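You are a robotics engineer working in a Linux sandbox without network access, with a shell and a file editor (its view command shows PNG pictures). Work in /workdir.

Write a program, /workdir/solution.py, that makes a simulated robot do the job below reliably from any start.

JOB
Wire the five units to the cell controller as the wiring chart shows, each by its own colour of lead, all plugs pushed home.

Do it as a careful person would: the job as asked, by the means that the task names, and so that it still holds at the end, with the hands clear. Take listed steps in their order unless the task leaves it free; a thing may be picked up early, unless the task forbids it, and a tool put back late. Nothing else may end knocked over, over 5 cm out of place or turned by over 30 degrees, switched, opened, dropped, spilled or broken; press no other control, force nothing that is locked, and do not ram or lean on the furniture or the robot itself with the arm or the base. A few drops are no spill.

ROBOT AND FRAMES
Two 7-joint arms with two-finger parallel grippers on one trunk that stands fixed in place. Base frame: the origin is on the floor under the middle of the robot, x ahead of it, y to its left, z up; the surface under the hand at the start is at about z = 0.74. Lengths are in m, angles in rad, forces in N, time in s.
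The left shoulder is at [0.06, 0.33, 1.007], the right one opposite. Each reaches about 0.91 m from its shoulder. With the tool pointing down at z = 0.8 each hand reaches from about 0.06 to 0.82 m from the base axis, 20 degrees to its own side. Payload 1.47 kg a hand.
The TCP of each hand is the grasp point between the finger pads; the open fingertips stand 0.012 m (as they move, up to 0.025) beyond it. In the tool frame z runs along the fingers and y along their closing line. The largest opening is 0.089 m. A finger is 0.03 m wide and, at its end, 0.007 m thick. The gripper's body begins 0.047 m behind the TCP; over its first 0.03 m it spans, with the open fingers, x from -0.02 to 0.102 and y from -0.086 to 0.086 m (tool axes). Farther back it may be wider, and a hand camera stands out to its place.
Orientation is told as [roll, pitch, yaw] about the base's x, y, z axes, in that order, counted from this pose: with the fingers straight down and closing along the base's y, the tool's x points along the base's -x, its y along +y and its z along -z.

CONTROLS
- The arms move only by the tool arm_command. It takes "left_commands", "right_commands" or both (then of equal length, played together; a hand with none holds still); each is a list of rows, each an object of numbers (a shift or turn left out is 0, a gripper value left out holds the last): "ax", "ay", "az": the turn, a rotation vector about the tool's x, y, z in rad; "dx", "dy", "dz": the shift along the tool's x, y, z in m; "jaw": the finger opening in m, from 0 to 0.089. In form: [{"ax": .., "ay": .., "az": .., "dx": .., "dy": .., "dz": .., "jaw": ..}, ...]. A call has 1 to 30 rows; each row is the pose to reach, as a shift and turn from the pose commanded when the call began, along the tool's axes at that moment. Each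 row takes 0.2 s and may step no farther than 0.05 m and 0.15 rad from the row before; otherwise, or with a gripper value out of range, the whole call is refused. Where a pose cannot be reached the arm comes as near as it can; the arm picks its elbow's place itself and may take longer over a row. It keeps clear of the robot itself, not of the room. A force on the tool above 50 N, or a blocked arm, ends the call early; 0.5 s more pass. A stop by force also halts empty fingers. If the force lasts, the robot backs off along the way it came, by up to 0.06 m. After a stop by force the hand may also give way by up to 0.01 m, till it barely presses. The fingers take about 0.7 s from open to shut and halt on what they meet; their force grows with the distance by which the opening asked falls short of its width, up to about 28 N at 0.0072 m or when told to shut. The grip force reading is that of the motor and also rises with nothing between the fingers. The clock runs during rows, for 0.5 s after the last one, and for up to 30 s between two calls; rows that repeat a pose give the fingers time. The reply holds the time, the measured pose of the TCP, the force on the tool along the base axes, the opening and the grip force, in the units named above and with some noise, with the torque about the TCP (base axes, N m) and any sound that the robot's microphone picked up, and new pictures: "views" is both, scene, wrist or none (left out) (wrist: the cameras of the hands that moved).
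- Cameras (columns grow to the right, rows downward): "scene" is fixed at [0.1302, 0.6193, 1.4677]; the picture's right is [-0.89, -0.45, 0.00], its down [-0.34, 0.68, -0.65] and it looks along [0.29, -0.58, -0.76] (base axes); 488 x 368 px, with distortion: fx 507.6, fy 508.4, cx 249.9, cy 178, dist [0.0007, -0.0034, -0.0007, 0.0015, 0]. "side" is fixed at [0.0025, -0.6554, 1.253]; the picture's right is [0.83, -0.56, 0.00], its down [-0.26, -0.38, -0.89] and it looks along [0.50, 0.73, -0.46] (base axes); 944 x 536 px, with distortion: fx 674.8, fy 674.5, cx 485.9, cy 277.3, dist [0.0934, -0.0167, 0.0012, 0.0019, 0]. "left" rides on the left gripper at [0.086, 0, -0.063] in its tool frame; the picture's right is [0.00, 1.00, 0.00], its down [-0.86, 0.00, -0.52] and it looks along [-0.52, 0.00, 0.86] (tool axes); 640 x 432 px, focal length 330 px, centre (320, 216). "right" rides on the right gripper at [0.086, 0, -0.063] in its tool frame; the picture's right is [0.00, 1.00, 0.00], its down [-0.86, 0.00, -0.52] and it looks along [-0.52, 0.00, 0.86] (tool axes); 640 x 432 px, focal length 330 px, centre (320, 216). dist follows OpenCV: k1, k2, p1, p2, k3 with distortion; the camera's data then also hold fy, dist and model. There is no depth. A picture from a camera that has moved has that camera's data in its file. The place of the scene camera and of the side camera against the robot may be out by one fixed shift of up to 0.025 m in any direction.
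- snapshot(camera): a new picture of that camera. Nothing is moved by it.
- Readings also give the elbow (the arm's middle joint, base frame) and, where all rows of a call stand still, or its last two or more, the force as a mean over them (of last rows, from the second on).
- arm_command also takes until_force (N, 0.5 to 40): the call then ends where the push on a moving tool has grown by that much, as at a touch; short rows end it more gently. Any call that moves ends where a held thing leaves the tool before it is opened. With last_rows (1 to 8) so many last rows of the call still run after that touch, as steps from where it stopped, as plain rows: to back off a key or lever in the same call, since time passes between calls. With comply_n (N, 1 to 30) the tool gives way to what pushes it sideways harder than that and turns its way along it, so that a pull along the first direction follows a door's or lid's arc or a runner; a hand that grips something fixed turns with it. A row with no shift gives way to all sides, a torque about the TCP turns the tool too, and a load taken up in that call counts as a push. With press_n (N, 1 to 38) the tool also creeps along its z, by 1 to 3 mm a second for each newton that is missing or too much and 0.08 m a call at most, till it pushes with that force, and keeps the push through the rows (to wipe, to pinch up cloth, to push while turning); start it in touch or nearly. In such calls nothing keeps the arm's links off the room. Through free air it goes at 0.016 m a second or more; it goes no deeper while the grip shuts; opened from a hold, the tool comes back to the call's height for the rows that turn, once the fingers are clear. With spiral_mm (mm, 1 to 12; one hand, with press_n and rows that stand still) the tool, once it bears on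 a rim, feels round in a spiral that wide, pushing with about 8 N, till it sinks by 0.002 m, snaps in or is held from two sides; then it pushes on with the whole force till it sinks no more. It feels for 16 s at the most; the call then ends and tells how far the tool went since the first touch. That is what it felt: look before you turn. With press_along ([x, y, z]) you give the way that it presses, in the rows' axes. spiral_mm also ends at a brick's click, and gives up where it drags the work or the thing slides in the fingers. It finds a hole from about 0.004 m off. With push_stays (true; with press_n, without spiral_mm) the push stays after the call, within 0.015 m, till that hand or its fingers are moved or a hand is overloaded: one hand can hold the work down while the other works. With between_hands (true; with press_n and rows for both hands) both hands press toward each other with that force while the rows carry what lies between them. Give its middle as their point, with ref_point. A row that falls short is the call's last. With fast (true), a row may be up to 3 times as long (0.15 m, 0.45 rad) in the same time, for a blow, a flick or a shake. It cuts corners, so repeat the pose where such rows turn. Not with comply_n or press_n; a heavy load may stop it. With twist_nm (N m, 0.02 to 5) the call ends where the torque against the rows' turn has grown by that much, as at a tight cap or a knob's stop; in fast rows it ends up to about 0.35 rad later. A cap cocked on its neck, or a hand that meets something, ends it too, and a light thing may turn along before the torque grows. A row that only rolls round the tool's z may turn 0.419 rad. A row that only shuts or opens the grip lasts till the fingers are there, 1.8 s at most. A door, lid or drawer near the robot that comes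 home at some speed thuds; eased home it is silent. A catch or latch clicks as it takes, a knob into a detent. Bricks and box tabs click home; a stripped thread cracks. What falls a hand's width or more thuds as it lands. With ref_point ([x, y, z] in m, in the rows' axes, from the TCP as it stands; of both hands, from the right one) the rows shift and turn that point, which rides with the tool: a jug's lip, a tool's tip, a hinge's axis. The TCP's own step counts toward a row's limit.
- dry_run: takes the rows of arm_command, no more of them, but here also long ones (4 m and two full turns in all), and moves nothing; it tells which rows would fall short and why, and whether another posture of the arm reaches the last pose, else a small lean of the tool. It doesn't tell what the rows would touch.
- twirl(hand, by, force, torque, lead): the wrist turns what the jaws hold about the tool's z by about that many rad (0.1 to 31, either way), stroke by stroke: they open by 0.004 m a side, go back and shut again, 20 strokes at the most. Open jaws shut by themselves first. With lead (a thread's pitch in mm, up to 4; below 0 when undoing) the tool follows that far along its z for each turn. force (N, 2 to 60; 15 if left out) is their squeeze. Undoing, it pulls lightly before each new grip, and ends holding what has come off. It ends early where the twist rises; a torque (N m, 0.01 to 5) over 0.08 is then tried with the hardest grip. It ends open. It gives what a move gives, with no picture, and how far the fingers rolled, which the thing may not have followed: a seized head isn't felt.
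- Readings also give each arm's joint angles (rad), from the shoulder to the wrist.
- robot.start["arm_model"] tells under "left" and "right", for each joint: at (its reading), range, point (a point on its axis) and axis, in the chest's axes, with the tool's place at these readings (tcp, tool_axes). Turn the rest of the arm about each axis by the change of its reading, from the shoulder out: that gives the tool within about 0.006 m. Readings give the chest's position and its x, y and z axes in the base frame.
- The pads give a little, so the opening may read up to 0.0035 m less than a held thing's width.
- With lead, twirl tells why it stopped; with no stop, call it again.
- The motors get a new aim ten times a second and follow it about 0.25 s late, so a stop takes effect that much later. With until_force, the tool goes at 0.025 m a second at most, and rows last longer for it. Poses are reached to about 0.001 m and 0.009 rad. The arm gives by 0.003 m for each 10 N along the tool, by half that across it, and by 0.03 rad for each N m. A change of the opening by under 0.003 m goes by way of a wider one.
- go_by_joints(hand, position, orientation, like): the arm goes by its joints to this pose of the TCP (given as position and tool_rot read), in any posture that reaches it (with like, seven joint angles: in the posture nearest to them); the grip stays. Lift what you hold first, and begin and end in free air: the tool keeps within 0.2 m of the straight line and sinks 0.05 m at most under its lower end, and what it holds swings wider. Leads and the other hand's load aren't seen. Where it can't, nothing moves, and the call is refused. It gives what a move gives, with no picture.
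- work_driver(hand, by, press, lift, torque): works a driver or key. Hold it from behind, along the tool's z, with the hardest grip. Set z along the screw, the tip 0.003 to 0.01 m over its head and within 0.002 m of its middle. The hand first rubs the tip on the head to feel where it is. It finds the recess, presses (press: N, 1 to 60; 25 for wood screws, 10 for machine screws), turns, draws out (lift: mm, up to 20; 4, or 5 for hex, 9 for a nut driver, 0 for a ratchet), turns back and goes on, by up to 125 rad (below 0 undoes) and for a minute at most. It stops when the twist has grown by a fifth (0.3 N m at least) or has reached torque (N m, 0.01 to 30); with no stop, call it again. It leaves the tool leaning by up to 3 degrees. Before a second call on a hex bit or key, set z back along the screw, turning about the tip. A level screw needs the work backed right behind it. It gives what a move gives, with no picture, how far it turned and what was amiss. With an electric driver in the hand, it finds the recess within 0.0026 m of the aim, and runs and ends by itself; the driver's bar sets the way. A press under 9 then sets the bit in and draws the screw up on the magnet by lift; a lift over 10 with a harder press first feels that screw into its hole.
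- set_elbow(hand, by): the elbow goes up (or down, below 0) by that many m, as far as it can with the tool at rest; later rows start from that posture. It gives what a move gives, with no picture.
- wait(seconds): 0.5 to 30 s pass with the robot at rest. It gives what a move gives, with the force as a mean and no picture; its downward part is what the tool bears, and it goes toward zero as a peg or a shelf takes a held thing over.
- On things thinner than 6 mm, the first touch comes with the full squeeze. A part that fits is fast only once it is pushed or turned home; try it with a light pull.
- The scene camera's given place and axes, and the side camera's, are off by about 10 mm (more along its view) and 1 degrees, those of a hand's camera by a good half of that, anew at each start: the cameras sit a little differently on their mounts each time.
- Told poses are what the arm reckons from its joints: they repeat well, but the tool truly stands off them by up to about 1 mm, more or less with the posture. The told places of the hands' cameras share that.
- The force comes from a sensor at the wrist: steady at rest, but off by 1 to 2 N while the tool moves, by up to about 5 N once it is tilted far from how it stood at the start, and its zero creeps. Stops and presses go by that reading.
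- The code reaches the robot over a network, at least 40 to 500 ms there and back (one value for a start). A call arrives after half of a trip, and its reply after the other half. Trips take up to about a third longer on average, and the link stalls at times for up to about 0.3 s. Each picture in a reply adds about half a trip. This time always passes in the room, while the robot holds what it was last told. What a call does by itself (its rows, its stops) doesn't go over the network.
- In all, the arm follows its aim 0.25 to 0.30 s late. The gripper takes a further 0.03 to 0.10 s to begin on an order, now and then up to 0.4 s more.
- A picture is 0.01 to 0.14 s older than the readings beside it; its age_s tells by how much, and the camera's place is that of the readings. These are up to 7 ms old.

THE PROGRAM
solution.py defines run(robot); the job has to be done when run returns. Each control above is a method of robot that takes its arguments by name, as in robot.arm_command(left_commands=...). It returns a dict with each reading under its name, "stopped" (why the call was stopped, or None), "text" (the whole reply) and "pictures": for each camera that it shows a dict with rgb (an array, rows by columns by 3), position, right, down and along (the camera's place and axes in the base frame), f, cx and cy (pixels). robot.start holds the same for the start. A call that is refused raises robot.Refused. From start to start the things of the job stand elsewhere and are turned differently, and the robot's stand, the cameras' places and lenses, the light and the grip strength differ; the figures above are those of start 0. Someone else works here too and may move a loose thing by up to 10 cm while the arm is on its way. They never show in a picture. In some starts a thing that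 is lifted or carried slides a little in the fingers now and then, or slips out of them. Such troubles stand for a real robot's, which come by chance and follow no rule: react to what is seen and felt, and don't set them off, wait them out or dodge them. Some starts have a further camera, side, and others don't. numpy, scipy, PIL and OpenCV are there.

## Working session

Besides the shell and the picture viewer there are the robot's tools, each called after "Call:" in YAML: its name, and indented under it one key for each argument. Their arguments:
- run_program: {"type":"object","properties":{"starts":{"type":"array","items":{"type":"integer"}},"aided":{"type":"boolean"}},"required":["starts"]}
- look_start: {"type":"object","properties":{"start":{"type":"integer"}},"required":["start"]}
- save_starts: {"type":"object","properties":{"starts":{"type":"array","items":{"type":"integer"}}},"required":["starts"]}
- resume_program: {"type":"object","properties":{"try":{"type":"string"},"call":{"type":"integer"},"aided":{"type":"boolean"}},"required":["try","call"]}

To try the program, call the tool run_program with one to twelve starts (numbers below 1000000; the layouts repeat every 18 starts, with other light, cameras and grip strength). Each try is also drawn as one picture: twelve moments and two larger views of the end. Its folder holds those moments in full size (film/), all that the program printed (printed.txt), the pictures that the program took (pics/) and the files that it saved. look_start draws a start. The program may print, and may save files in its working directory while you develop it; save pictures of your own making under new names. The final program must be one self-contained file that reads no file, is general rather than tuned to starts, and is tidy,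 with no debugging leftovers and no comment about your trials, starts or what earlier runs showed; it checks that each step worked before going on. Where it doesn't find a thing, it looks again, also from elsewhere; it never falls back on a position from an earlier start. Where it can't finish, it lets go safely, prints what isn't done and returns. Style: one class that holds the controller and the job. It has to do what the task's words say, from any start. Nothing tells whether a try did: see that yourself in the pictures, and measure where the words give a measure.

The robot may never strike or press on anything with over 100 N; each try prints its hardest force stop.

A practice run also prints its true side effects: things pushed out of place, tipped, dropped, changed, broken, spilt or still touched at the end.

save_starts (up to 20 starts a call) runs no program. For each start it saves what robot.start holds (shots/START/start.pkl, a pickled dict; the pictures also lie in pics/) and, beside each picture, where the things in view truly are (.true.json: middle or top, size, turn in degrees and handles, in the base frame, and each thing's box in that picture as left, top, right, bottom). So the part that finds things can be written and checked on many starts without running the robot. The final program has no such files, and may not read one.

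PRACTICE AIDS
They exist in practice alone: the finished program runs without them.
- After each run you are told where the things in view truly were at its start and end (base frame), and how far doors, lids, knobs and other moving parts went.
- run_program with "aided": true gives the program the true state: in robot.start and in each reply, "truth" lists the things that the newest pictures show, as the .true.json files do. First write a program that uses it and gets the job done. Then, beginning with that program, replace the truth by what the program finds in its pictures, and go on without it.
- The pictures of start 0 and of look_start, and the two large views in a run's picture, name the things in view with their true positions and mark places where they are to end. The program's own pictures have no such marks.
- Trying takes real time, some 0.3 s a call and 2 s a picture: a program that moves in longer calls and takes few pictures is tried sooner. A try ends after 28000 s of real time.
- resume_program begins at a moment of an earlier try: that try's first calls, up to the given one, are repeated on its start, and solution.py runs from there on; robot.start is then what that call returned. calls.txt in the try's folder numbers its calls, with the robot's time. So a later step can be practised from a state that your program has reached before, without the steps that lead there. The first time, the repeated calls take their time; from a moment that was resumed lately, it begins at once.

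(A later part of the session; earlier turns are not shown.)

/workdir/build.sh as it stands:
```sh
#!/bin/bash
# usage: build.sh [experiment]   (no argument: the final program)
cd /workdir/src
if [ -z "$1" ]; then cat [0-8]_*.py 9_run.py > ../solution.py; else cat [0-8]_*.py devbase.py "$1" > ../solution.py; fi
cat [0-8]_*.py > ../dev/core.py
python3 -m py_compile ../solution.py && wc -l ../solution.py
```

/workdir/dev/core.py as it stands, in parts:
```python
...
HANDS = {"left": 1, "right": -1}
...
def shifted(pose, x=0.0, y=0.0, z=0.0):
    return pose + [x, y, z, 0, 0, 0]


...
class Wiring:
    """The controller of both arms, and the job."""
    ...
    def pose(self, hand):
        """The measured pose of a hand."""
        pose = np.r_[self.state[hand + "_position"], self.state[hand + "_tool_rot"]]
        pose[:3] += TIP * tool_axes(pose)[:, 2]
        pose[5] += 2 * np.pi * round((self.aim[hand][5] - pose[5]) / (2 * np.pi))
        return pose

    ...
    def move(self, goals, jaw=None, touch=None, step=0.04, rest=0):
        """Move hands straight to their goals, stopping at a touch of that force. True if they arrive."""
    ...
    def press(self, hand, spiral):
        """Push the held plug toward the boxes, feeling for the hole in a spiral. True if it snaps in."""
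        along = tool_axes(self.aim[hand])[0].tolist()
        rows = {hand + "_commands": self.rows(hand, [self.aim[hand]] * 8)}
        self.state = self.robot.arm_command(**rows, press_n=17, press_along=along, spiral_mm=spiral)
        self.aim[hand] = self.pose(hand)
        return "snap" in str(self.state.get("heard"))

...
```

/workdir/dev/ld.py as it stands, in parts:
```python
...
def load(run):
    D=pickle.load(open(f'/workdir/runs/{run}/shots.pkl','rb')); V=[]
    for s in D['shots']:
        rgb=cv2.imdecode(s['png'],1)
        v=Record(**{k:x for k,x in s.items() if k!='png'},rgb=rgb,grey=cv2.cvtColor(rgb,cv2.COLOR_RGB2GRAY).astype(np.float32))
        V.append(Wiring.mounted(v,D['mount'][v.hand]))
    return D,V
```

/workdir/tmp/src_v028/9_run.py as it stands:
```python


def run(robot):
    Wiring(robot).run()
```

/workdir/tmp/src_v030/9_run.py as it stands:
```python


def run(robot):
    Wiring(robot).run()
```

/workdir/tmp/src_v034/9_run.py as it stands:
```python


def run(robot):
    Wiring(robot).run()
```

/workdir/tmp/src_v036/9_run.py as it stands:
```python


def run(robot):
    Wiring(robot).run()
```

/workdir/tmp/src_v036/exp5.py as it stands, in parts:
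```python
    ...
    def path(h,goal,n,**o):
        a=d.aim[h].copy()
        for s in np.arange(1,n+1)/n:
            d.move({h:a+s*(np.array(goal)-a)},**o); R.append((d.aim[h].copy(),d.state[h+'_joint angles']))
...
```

```bash
cd /workdir && cat > src/exp11.py <<'EOF'
def run(robot):
    w = Wiring(robot)
    def show(tag):
        for h in HANDS:
            r = robot.snapshot(camera=h)
            print(tag, h, [(t['name'], t['centre'], t['yaw'], t['tilt']) for t in r.get('truth') or [] if t['name'] in ('red plug',)])
        print(tag, w.pose('left').round(4), w.state['left_force'], w.state['left_gripper_width'], w.pose('right').round(4), w.state['right_force'])
    show('ready')
    w.move({'left': shifted(w.aim['left'], 0.024)}, touch=5, step=0.008)
    print(w.state['stopped']); show('touch')
    print(w.press('left', 5)); print(w.state['stopped'], {k: v for k, v in w.state.items() if 'went' in k or k == 'heard'})
    show('pressed')
EOF
./build.sh exp11.py; grep -v "^   #" runs/037_start500009/log.txt | grep -A14 "wire red" | cut -c1-230; python3 -c "
import pickle,numpy as np
D=pickle.load(open('runs/037_start500009/shots.pkl','rb')); print([np.round(s[0],4).tolist() for s in D['sockets']]); print(D['mount'])"
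```

```text
1316 ../solution.py
== t276 wire red left side roll 0 lean 0.00 cost 0.05 r(159,399,9 h93 p0) right side roll 0 lean 0.00 cost 0.00 r(126,-27,7 h-88 p0) 
  SECOND left [-0.1, 0.7, 0.0]
  SECOND right [-0.9, 0.5, 0.0]
  TAKE left True 0.0152 [-0.004, 0.0, -0.0002]
  TAKE right True 0.0148 [-0.004, 0.0, -0.003]
  TRUTH r(40,-64,41 h0 p2) r(65,-304,86 h0 p0)
  socket [-0.2, -64.5, 39.9]
  INSERT left True
  TRUTH r(15,-65,40 h0 p-1) r(38,-222,39 h0 p0)
  socket [-0.7, -222.1, 40.1]
  INSERT right True
  TRUTH b(201,158,7 h92 p0) b(179,-274,7 h-87 p0) g(215,490,7 h98 p0) g(147,67,7 h-82 p0) r(15,-65,40 h0 p-1) r(15,-223,41 h1 p-2) w(15,-19,40 h0 p-1) w(15,-298,41 h0 p-2) y(142,353,7 h71 p0) y(203,-72,7 h-102 p0)
  FOUND b(201,156,7 h93 p0)0.88 b(180,-272,7 h-87 p0)0.89 g(213,489,7 h98 p0)0.93 g(147,68,7 h-82 p0)0.86 y(141,352,7 h71 p0)0.91 y(202,-71,7 h-102 p0)0.92 filled 0000011011 over ['gy', 'yb'] views 6
  SEATS - - - - - -0.6 0.1 - -0.0 -1.0
  CREEP 0.0 0.0 0.0 0.0 0.0 0.0 0.0 0.0 0.0 0.7
[[0.4562, 0.27, 0.7793], [0.4557, 0.1849, 0.7796], [0.4554, 0.0921, 0.7797], [0.4552, 0.0463, 0.7798], [0.4552, 0.0003, 0.7799], [0.4551, -0.0455, 0.7799], [0.4549, -0.0913, 0.7799], [0.4547, -0.1742, 0.7799], [0.4544, -0.2489, 0.7801], [0.4541, -0.3236, 0.7802]]
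{'left': array([ 0.00038486, -0.00041039,  0.00235854,  0.00771749,  0.00077707,
        0.00615969]), 'right': array([-0.00446853, -0.00054099, -0.01420867,  0.00185971,  0.00113895,
       -0.00403717])}
```

Call:
resume_program:
  try: "036_start500009"
  call: 198
  aided: true

```text
start 500009: the program ran to its end; ended at 336 s after 8 calls; force stops 0; side effects: io red lead a is still touched; io red lead b is still touched; picture: runs/038_start500009/film.png
truly, at the start (base frame, m): blue lead middle [0.266, -0.085, 0.743]; blue plug middle [0.254, 0.131, 0.747], turned 2.0 degrees; blue plug middle [0.276, -0.301, 0.747], turned -177.0 degrees; yellow lead middle [0.286, 0.114, 0.743]; yellow plug middle [0.316, 0.326, 0.747], turned -8.0 degrees; yellow plug middle [0.252, -0.099, 0.747], turned 168.0 degrees; green lead middle [0.362, 0.11, 0.745]; green plug middle [0.396, 0.321, 0.747], turned -6.0 degrees; green plug middle [0.296, -0.092, 0.748], turned 154.0 degrees; red lead middle [0.328, 0.027, 0.743]; red plug middle [0.335, 0.239, 0.747], turned -10.0 degrees; red plug middle [0.334, -0.186, 0.747], turned 175.0 degrees; white lead middle [0.401, -0.064, 0.743]; white plug middle [0.384, 0.15, 0.747], turned 5.0 degrees; white plug middle [0.418, -0.278, 0.747], turned -175.0 degrees; wiring chart middle [0.698, -0.123, 0.873], turned -88.0 degrees
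truly, at the end (base frame, m): blue lead middle [0.266, -0.085, 0.743]; blue plug middle [0.254, 0.131, 0.747], turned 2.0 degrees; blue plug middle [0.276, -0.301, 0.747], turned -177.0 degrees; yellow lead middle [0.286, 0.114, 0.743]; yellow plug middle [0.316, 0.326, 0.747], turned -9.0 degrees; yellow plug middle [0.252, -0.099, 0.747], turned 168.0 degrees; green lead middle [0.284, 0.241, 0.745]; green plug middle [0.255, 0.453, 0.747], turned 7.0 degrees; green plug middle [0.311, 0.028, 0.747], turned -173.0 degrees; red lead middle [0.318, -0.205, 0.797]; red plug middle [0.436, -0.091, 0.786], turned -91.0 degrees; red plug middle [0.39, -0.331, 0.827], turned -90.0 degrees; white lead middle [0.352, -0.186, 0.764]; white plug middle [0.439, -0.046, 0.781], turned -90.0 degrees; white plug middle [0.44, -0.325, 0.78], turned -90.0 degrees; wiring chart middle [0.698, -0.123, 0.873], turned -88.0 degrees
ready left [('red plug', [0.415, -0.091, 0.781], -90.0, 81), ('red plug', [0.39, -0.331, 0.827], -90.0, 90)]
ready right [('red plug', [0.415, -0.091, 0.781], -90.0, 81), ('red plug', [0.39, -0.331, 0.827], -90.0, 90)]
ready [ 0.4116 -0.0906  0.7773  0.     -0.001  -0.005 ] [-0.3, 0.2, -0.3] 0.0152 [ 0.3852 -0.3308  0.8253 -0.004  -0.007  -0.002 ] [-0.1, 0.0, 0.6]
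stopped in row 4 (left hand): the force on the tool changed by as much as was asked; the commanded pose now lies on the row's line, as far along as the tool got
touch left [('red plug', [0.431, -0.092, 0.781], -90.0, 80), ('red plug', [0.39, -0.331, 0.827], -90.0, 90)]
touch right [('red plug', [0.431, -0.092, 0.781], -90.0, 80), ('red plug', [0.39, -0.331, 0.827], -90.0, 90)]
touch [ 0.4278 -0.0912  0.7772  0.002   0.004  -0.007 ] [-1.1, 0.2, 0.4] 0.0152 [ 0.3852 -0.3307  0.8253 -0.004  -0.007  -0.002 ] [0.0, -0.1, 0.6]
False
stopped in row 8 (left hand): it sank and bears again, or is held from two sides; the commanded pose is now the measured one {'the left tool went since the first touch': [0.0068, 0.0002, 0.0049]}
pressed left [('red plug', [0.436, -0.091, 0.786], -91.0, 75), ('red plug', [0.39, -0.331, 0.827], -90.0, 90)]
pressed right [('red plug', [0.436, -0.091, 0.786], -91.0, 75), ('red plug', [0.39, -0.331, 0.827], -90.0, 90)]
pressed [ 0.4321 -0.0909  0.7821  0.009   0.121  -0.019 ] [-0.8, 0.3, -0.3] 0.0152 [ 0.3852 -0.3307  0.8253 -0.004  -0.007  -0.002 ] [0.1, 0.5, 0.2]
```

```bash
cd /workdir && ./build.sh && cmp solution.py tmp/final_v036.py && echo restored; for s in 318208 542438 926433 163903 784095 605590; do echo -n "$s:L$((s%18)):$(ls -d runs/*_start$s shots/$s 2>/dev/null | wc -l) "; done
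```

```text
1265 ../solution.py
restored
318208:L4:0 542438:L8:0 926433:L9:0 163903:L13:0 784095:L15:0 605590:L16:0 
```

Call:
run_program:
  starts: [318208,542438,926433,163903,784095,605590]

```text
start 318208: the program ran to its end; ended at 773 s after 388 calls; force stops 0; side effects: none; picture: runs/039_start318208/film.png
truly, at the start (base frame, m): blue lead middle [0.324, -0.003, 0.743]; blue plug middle [0.331, 0.214, 0.747], turned -2.0 degrees; blue plug middle [0.317, -0.219, 0.747], turned 178.0 degrees; yellow lead middle [0.364, -0.012, 0.743]; yellow plug middle [0.368, 0.203, 0.747], turned -1.0 degrees; yellow plug middle [0.36, -0.226, 0.747], turned 179.0 degrees; green lead middle [0.53, 0.087, 0.743]; green plug middle [0.522, 0.302, 0.747], turned 2.0 degrees; green plug middle [0.539, -0.127, 0.747], turned -178.0 degrees; red lead middle [0.486, -0.132, 0.743]; red plug middle [0.419, 0.072, 0.747], turned 23.0 degrees; red plug middle [0.53, -0.342, 0.747], turned -170.0 degrees; white lead middle [0.488, -0.018, 0.743]; white plug middle [0.439, 0.191, 0.747], turned 14.0 degrees; white plug middle [0.542, -0.226, 0.747], turned -166.0 degrees; wiring chart middle [0.822, 0.072, 0.873], turned -86.0 degrees
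truly, at the end (base frame, m): blue lead middle [0.433, 0.133, 0.762]; blue plug middle [0.541, 0.22, 0.78], turned -90.0 degrees; blue plug middle [0.541, 0.042, 0.78], turned -90.0 degrees; yellow lead middle [0.434, 0.045, 0.761]; yellow plug middle [0.539, 0.135, 0.781], turned -90.0 degrees; yellow plug middle [0.54, -0.05, 0.78], turned -90.0 degrees; green lead middle [0.444, -0.132, 0.759]; green plug middle [0.539, -0.004, 0.78], turned -89.0 degrees; green plug middle [0.539, -0.225, 0.78], turned -89.0 degrees; red lead middle [0.445, -0.221, 0.767]; red plug middle [0.54, -0.142, 0.78], turned -90.0 degrees; red plug middle [0.54, -0.3, 0.781], turned -90.0 degrees; white lead middle [0.452, -0.23, 0.762]; white plug middle [0.54, -0.096, 0.78], turned -89.0 degrees; white plug middle [0.54, -0.374, 0.78], turned -91.0 degrees
All leads are wired as the chart shows.

start 542438: the program ran to its end; ended at 656 s after 362 calls; force stops 0; side effects: none; picture: runs/039_start542438/film.png
truly, at the start (base frame, m): blue lead middle [0.232, 0.096, 0.743]; blue plug middle [0.248, 0.312, 0.747], turned -4.0 degrees; blue plug middle [0.216, -0.12, 0.747], turned 176.0 degrees; yellow lead middle [0.346, 0.084, 0.745]; yellow plug middle [0.395, 0.294, 0.747], turned -13.0 degrees; yellow plug middle [0.283, -0.12, 0.747], turned 159.0 degrees; green lead middle [0.313, -0.01, 0.743]; green plug middle [0.32, 0.202, 0.747], turned -8.0 degrees; green plug middle [0.302, -0.222, 0.747], turned 169.0 degrees; red lead middle [0.425, -0.148, 0.743]; red plug middle [0.439, 0.066, 0.747], turned -4.0 degrees; red plug middle [0.41, -0.362, 0.747], turned 176.0 degrees; white lead middle [0.391, -0.033, 0.743]; white plug middle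 [0.389, 0.182, 0.747], turned 1.0 degrees; white plug middle [0.393, -0.248, 0.747], turned -179.0 degrees
truly, at the end (base frame, m): blue lead middle [0.333, 0.183, 0.762]; blue plug middle [0.441, 0.27, 0.781], turned -90.0 degrees; blue plug middle [0.441, 0.092, 0.78], turned -90.0 degrees; yellow lead middle [0.334, 0.095, 0.762]; yellow plug middle [0.439, 0.185, 0.781], turned -90.0 degrees; yellow plug middle [0.439, 0.0, 0.781], turned -90.0 degrees; green lead middle [0.338, -0.063, 0.765]; green plug middle [0.439, 0.046, 0.781], turned -90.0 degrees; green plug middle [0.439, -0.175, 0.781], turned -90.0 degrees; red lead middle [0.337, -0.169, 0.761]; red plug middle [0.439, -0.092, 0.781], turned -90.0 degrees; red plug middle [0.44, -0.25, 0.78], turned -90.0 degrees; white lead middle [0.35, -0.187, 0.765]; white plug middle [0.439, -0.046, 0.78], turned -89.0 degrees; white plug middle [0.44, -0.324, 0.78], turned -91.0 degrees
All leads are wired as the chart shows.

start 926433: the program ran to its end; ended at 624 s after 332 calls; force stops 0; side effects: none; picture: runs/039_start926433/film.png
truly, at the start (base frame, m): blue lead middle [0.27, 0.124, 0.743]; blue plug middle [0.305, 0.337, 0.747], turned -9.0 degrees; blue plug middle [0.236, -0.089, 0.747], turned 175.0 degrees; yellow lead middle [0.245, -0.083, 0.745]; yellow plug middle [0.212, 0.127, 0.747], turned 20.0 degrees; yellow plug middle [0.238, -0.297, 0.747], turned 176.0 degrees; green lead middle [0.417, -0.065, 0.743]; green plug middle [0.436, 0.149, 0.747], turned -4.0 degrees; green plug middle [0.397, -0.279, 0.747], turned 179.0 degrees; red lead middle [0.355, 0.061, 0.743]; red plug middle [0.363, 0.276, 0.747], turned -2.0 degrees; red plug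 middle [0.347, -0.153, 0.747], turned 178.0 degrees; white lead middle [0.404, -0.122, 0.745]; white plug middle [0.384, 0.09, 0.747], turned -2.0 degrees; white plug middle [0.445, -0.333, 0.747], turned -169.0 degrees; wiring chart middle [0.706, 0.019, 0.873], turned -83.0 degrees
truly, at the end (base frame, m): blue lead middle [0.333, 0.183, 0.763]; blue plug middle [0.441, 0.27, 0.781], turned -90.0 degrees; blue plug middle [0.441, 0.092, 0.781], turned -90.0 degrees; yellow lead middle [0.334, 0.095, 0.762]; yellow plug middle [0.439, 0.185, 0.781], turned -90.0 degrees; yellow plug middle [0.439, 0.0, 0.781], turned -90.0 degrees; green lead middle [0.339, -0.062, 0.761]; green plug middle [0.439, 0.046, 0.781], turned -90.0 degrees; green plug middle [0.439, -0.175, 0.781], turned -90.0 degrees; red lead middle [0.335, -0.17, 0.761]; red plug middle [0.439, -0.092, 0.781], turned -90.0 degrees; red plug middle [0.44, -0.25, 0.78], turned -90.0 degrees; white lead middle [0.35, -0.185, 0.765]; white plug middle [0.439, -0.046, 0.78], turned -89.0 degrees; white plug middle [0.439, -0.324, 0.78], turned -92.0 degrees
The right hand could not take a white plug.
All leads are wired as the chart shows.

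start 163903: the program ran to its end; ended at 926 s after 514 calls; force stops 0; side effects: none; picture: runs/039_start163903/film.png
truly, at the start (base frame, m): blue lead middle [0.224, 0.092, 0.743]; blue plug middle [0.221, 0.308, 0.747], turned 1.0 degrees; blue plug middle [0.226, -0.125, 0.747], turned -179.0 degrees; yellow lead middle [0.269, 0.017, 0.743]; yellow plug middle [0.26, 0.231, 0.747], turned 3.0 degrees; yellow plug middle [0.279, -0.198, 0.747], turned -177.0 degrees; green lead middle [0.33, 0.139, 0.743]; green plug middle [0.332, 0.354, 0.747], turned 0.0 degrees; green plug middle [0.328, -0.075, 0.747], turned 180.0 degrees; red lead middle [0.425, -0.016, 0.743]; red plug middle [0.43, 0.199, 0.747], turned -2.0 degrees; red plug middle [0.411, -0.23, 0.747], turned 177.0 degrees; white lead middle [0.407, 0.131, 0.743]; white plug middle [0.403, 0.346, 0.747], turned 2.0 degrees; white plug middle [0.412, -0.083, 0.747], turned -176.0 degrees; wiring chart middle [0.721, 0.182, 0.873], turned -82.0 degrees
truly, at the end (base frame, m): blue lead middle [0.333, 0.284, 0.762]; blue plug middle [0.441, 0.37, 0.78], turned -90.0 degrees; blue plug middle [0.441, 0.192, 0.78], turned -90.0 degrees; yellow lead middle [0.334, 0.195, 0.762]; yellow plug middle [0.439, 0.285, 0.781], turned -90.0 degrees; yellow plug middle [0.44, 0.1, 0.78], turned -89.0 degrees; green lead middle [0.338, 0.037, 0.765]; green plug middle [0.439, 0.146, 0.781], turned -91.0 degrees; green plug middle [0.439, -0.075, 0.781], turned -89.0 degrees; red lead middle [0.331, -0.069, 0.76]; red plug middle [0.439, 0.008, 0.78], turned -90.0 degrees; red plug middle [0.439, -0.15, 0.78], turned -90.0 degrees; white lead middle [0.351, -0.086, 0.766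]; white plug middle [0.439, 0.054, 0.78], turned -90.0 degrees; white plug middle [0.439, -0.225, 0.781], turned -90.0 degrees
A blue plug is pushed again.
A white plug is pushed again.
All leads are wired as the chart shows.

start 784095: the program ran to its end; ended at 814 s after 413 calls; force stops 0; side effects: none; picture: runs/039_start784095/film.png
truly, at the start (base frame, m): blue lead middle [0.236, 0.075, 0.743]; blue plug middle [0.24, 0.291, 0.747], turned -1.0 degrees; blue plug middle [0.231, -0.142, 0.747], turned 179.0 degrees; yellow lead middle [0.29, 0.036, 0.743]; yellow plug middle [0.297, 0.251, 0.747], turned -1.0 degrees; yellow plug middle [0.286, -0.179, 0.747], turned 178.0 degrees; green lead middle [0.325, 0.203, 0.743]; green plug middle [0.332, 0.417, 0.747], turned -3.0 degrees; green plug middle [0.342, -0.011, 0.747], turned -170.0 degrees; red lead middle [0.425, 0.181, 0.743]; red plug middle [0.435, 0.396, 0.747], turned -3.0 degrees; red plug middle [0.414, -0.033, 0.747], turned 177.0 degrees; white lead middle [0.374, 0.016, 0.743]; white plug middle [0.407, 0.228, 0.747], turned -9.0 degrees; white plug middle [0.341, -0.196, 0.747], turned 171.0 degrees; wiring chart middle [0.756, 0.103, 0.873], turned -94.0 degrees
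truly, at the end (base frame, m): blue lead middle [0.333, 0.283, 0.762]; blue plug middle [0.441, 0.37, 0.78], turned -90.0 degrees; blue plug middle [0.441, 0.192, 0.781], turned -90.0 degrees; yellow lead middle [0.334, 0.195, 0.761]; yellow plug middle [0.44, 0.285, 0.78], turned -90.0 degrees; yellow plug middle [0.44, 0.1, 0.78], turned -90.0 degrees; green lead middle [0.339, 0.037, 0.762]; green plug middle [0.44, 0.146, 0.78], turned -90.0 degrees; green plug middle [0.44, -0.075, 0.78], turned -90.0 degrees; red lead middle [0.337, -0.076, 0.761]; red plug middle [0.439, 0.008, 0.781], turned -91.0 degrees; red plug middle [0.44, -0.15, 0.781], turned -90.0 degrees; white lead middle [0.35, -0.088, 0.766]; white plug middle [0.44, 0.054, 0.78], turned -90.0 degrees; white plug middle [0.44, -0.225, 0.78], turned -90.0 degrees
A white plug is pushed again.
All leads are wired as the chart shows.

start 605590: the program ran to its end; ended at 790 s after 383 calls; force stops 0; side effects: none; picture: runs/039_start605590/film.png
truly, at the start (base frame, m): blue lead middle [0.217, 0.026, 0.743]; blue plug middle [0.216, 0.243, 0.747], turned 0.0 degrees; blue plug middle [0.218, -0.19, 0.747], turned -180.0 degrees; yellow lead middle [0.28, -0.088, 0.745]; yellow plug middle [0.238, 0.121, 0.747], turned 15.0 degrees; yellow plug middle [0.27, -0.297, 0.747], turned 163.0 degrees; green lead middle [0.283, 0.02, 0.743]; green plug middle [0.307, 0.233, 0.747], turned -6.0 degrees; green plug middle [0.251, -0.191, 0.747], turned 173.0 degrees; red lead middle [0.364, -0.133, 0.743]; red plug middle [0.367, 0.082, 0.747], turned -1.0 degrees; red plug middle [0.361, -0.348, 0.747], turned 179.0 degrees; white lead middle [0.4, -0.063, 0.743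]; white plug middle [0.386, 0.151, 0.747], turned 4.0 degrees; white plug middle [0.414, -0.278, 0.747], turned -176.0 degrees; wiring chart middle [0.714, -0.01, 0.873], turned -77.0 degrees
truly, at the end (base frame, m): blue lead middle [0.333, 0.183, 0.762]; blue plug middle [0.441, 0.27, 0.781], turned -90.0 degrees; blue plug middle [0.441, 0.092, 0.781], turned -90.0 degrees; yellow lead middle [0.334, 0.095, 0.762]; yellow plug middle [0.439, 0.185, 0.781], turned -90.0 degrees; yellow plug middle [0.439, 0.0, 0.781], turned -90.0 degrees; green lead middle [0.338, -0.063, 0.765]; green plug middle [0.439, 0.046, 0.781], turned -90.0 degrees; green plug middle [0.439, -0.175, 0.781], turned -90.0 degrees; red lead middle [0.331, -0.168, 0.761]; red plug middle [0.44, -0.092, 0.78], turned -90.0 degrees; red plug middle [0.44, -0.25, 0.78], turned -89.0 degrees; white lead middle [0.351, -0.185, 0.764]; white plug middle [0.439, -0.046, 0.781], turned -90.0 degrees; white plug middle [0.44, -0.325, 0.78], turned -90.0 degrees
All leads are wired as the chart shows.
```

```bash
cd /workdir && python3 - <<'EOF'
import glob,cv2,numpy as np,os
T=[]
for d in sorted(glob.glob('runs/039_*')):
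    P=sorted(glob.glob(d+'/pics/*_left.png')+glob.glob(d+'/pics/*_right.png'))
    first=[p for p in P if not os.path.basename(p).startswith('000')][0]
    a=cv2.resize(cv2.imread(first),(400,270)); b=cv2.resize(cv2.imread(P[-3]),(400,270))
    cv2.putText(a,d[14:],(4,262),0,0.6,(0,0,255),2); T.append(np.hstack([a,b]))
cv2.imwrite('tmp/end2.png',np.vstack([np.hstack(T[i:i+2]) for i in (0,2,4)]))
EOF
cmp solution.py tmp/final_v036.py && cmp solution.py runs/039_start605590/solution.py && echo final-is-tested; cat runs/036_*/printed.txt runs/039_*/printed.txt | sort | uniq -c; grep -l "pushed again" runs/036_*/printed.txt runs/039_*/printed.txt | wc -l
```

```text
final-is-tested
      2 A blue plug is pushed again.
      4 A red plug is laid down again.
      1 A red plug is pushed again.
      2 A white plug is pushed again.
      1 A yellow plug is pushed again.
     18 All leads are wired as the chart shows.
      1 The right hand could not take a white plug.
4
```

View /workdir/tmp/end2.png

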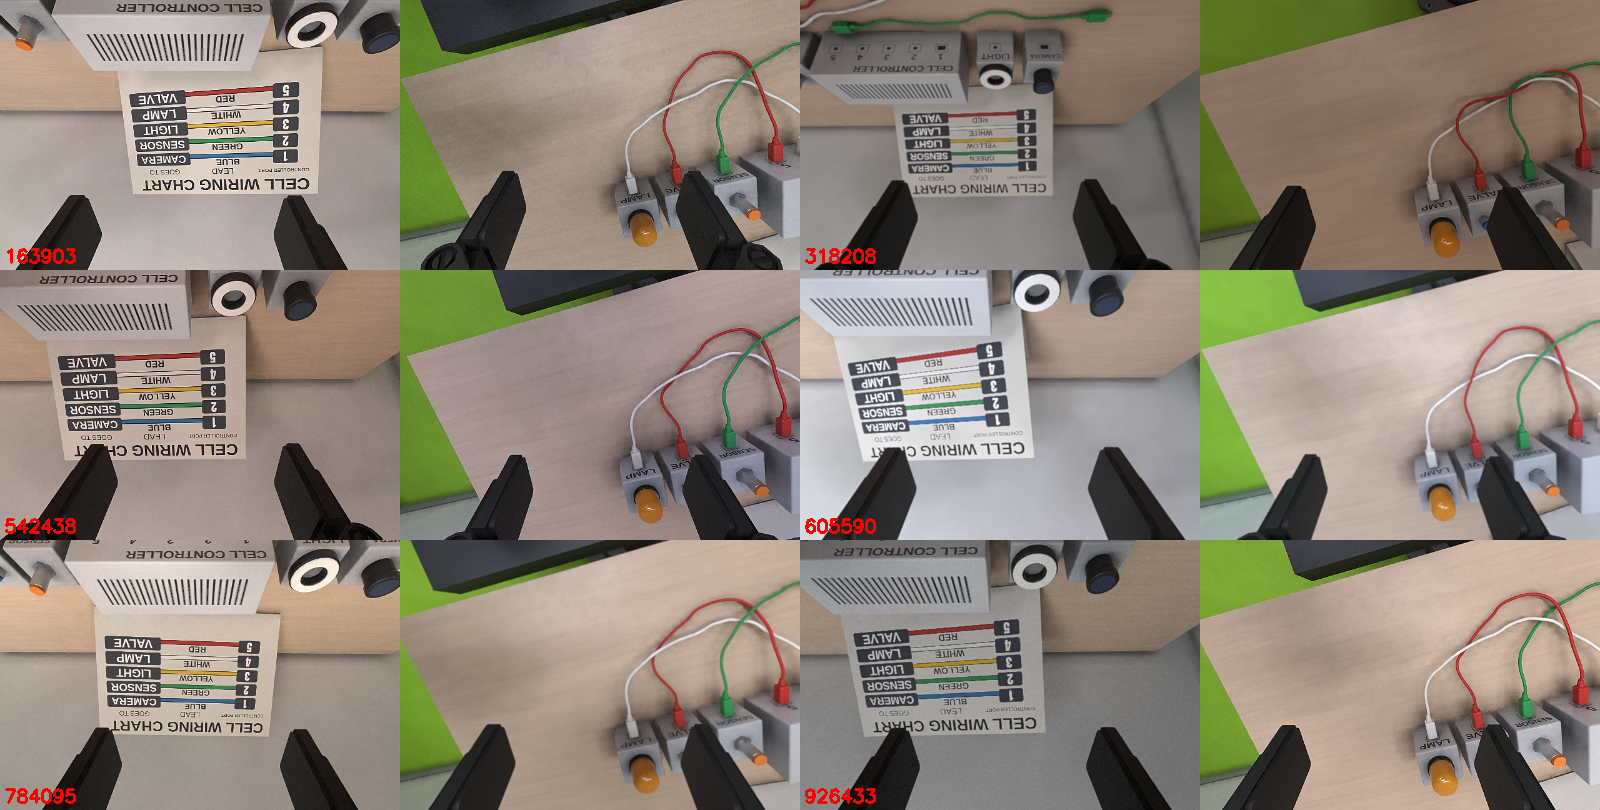

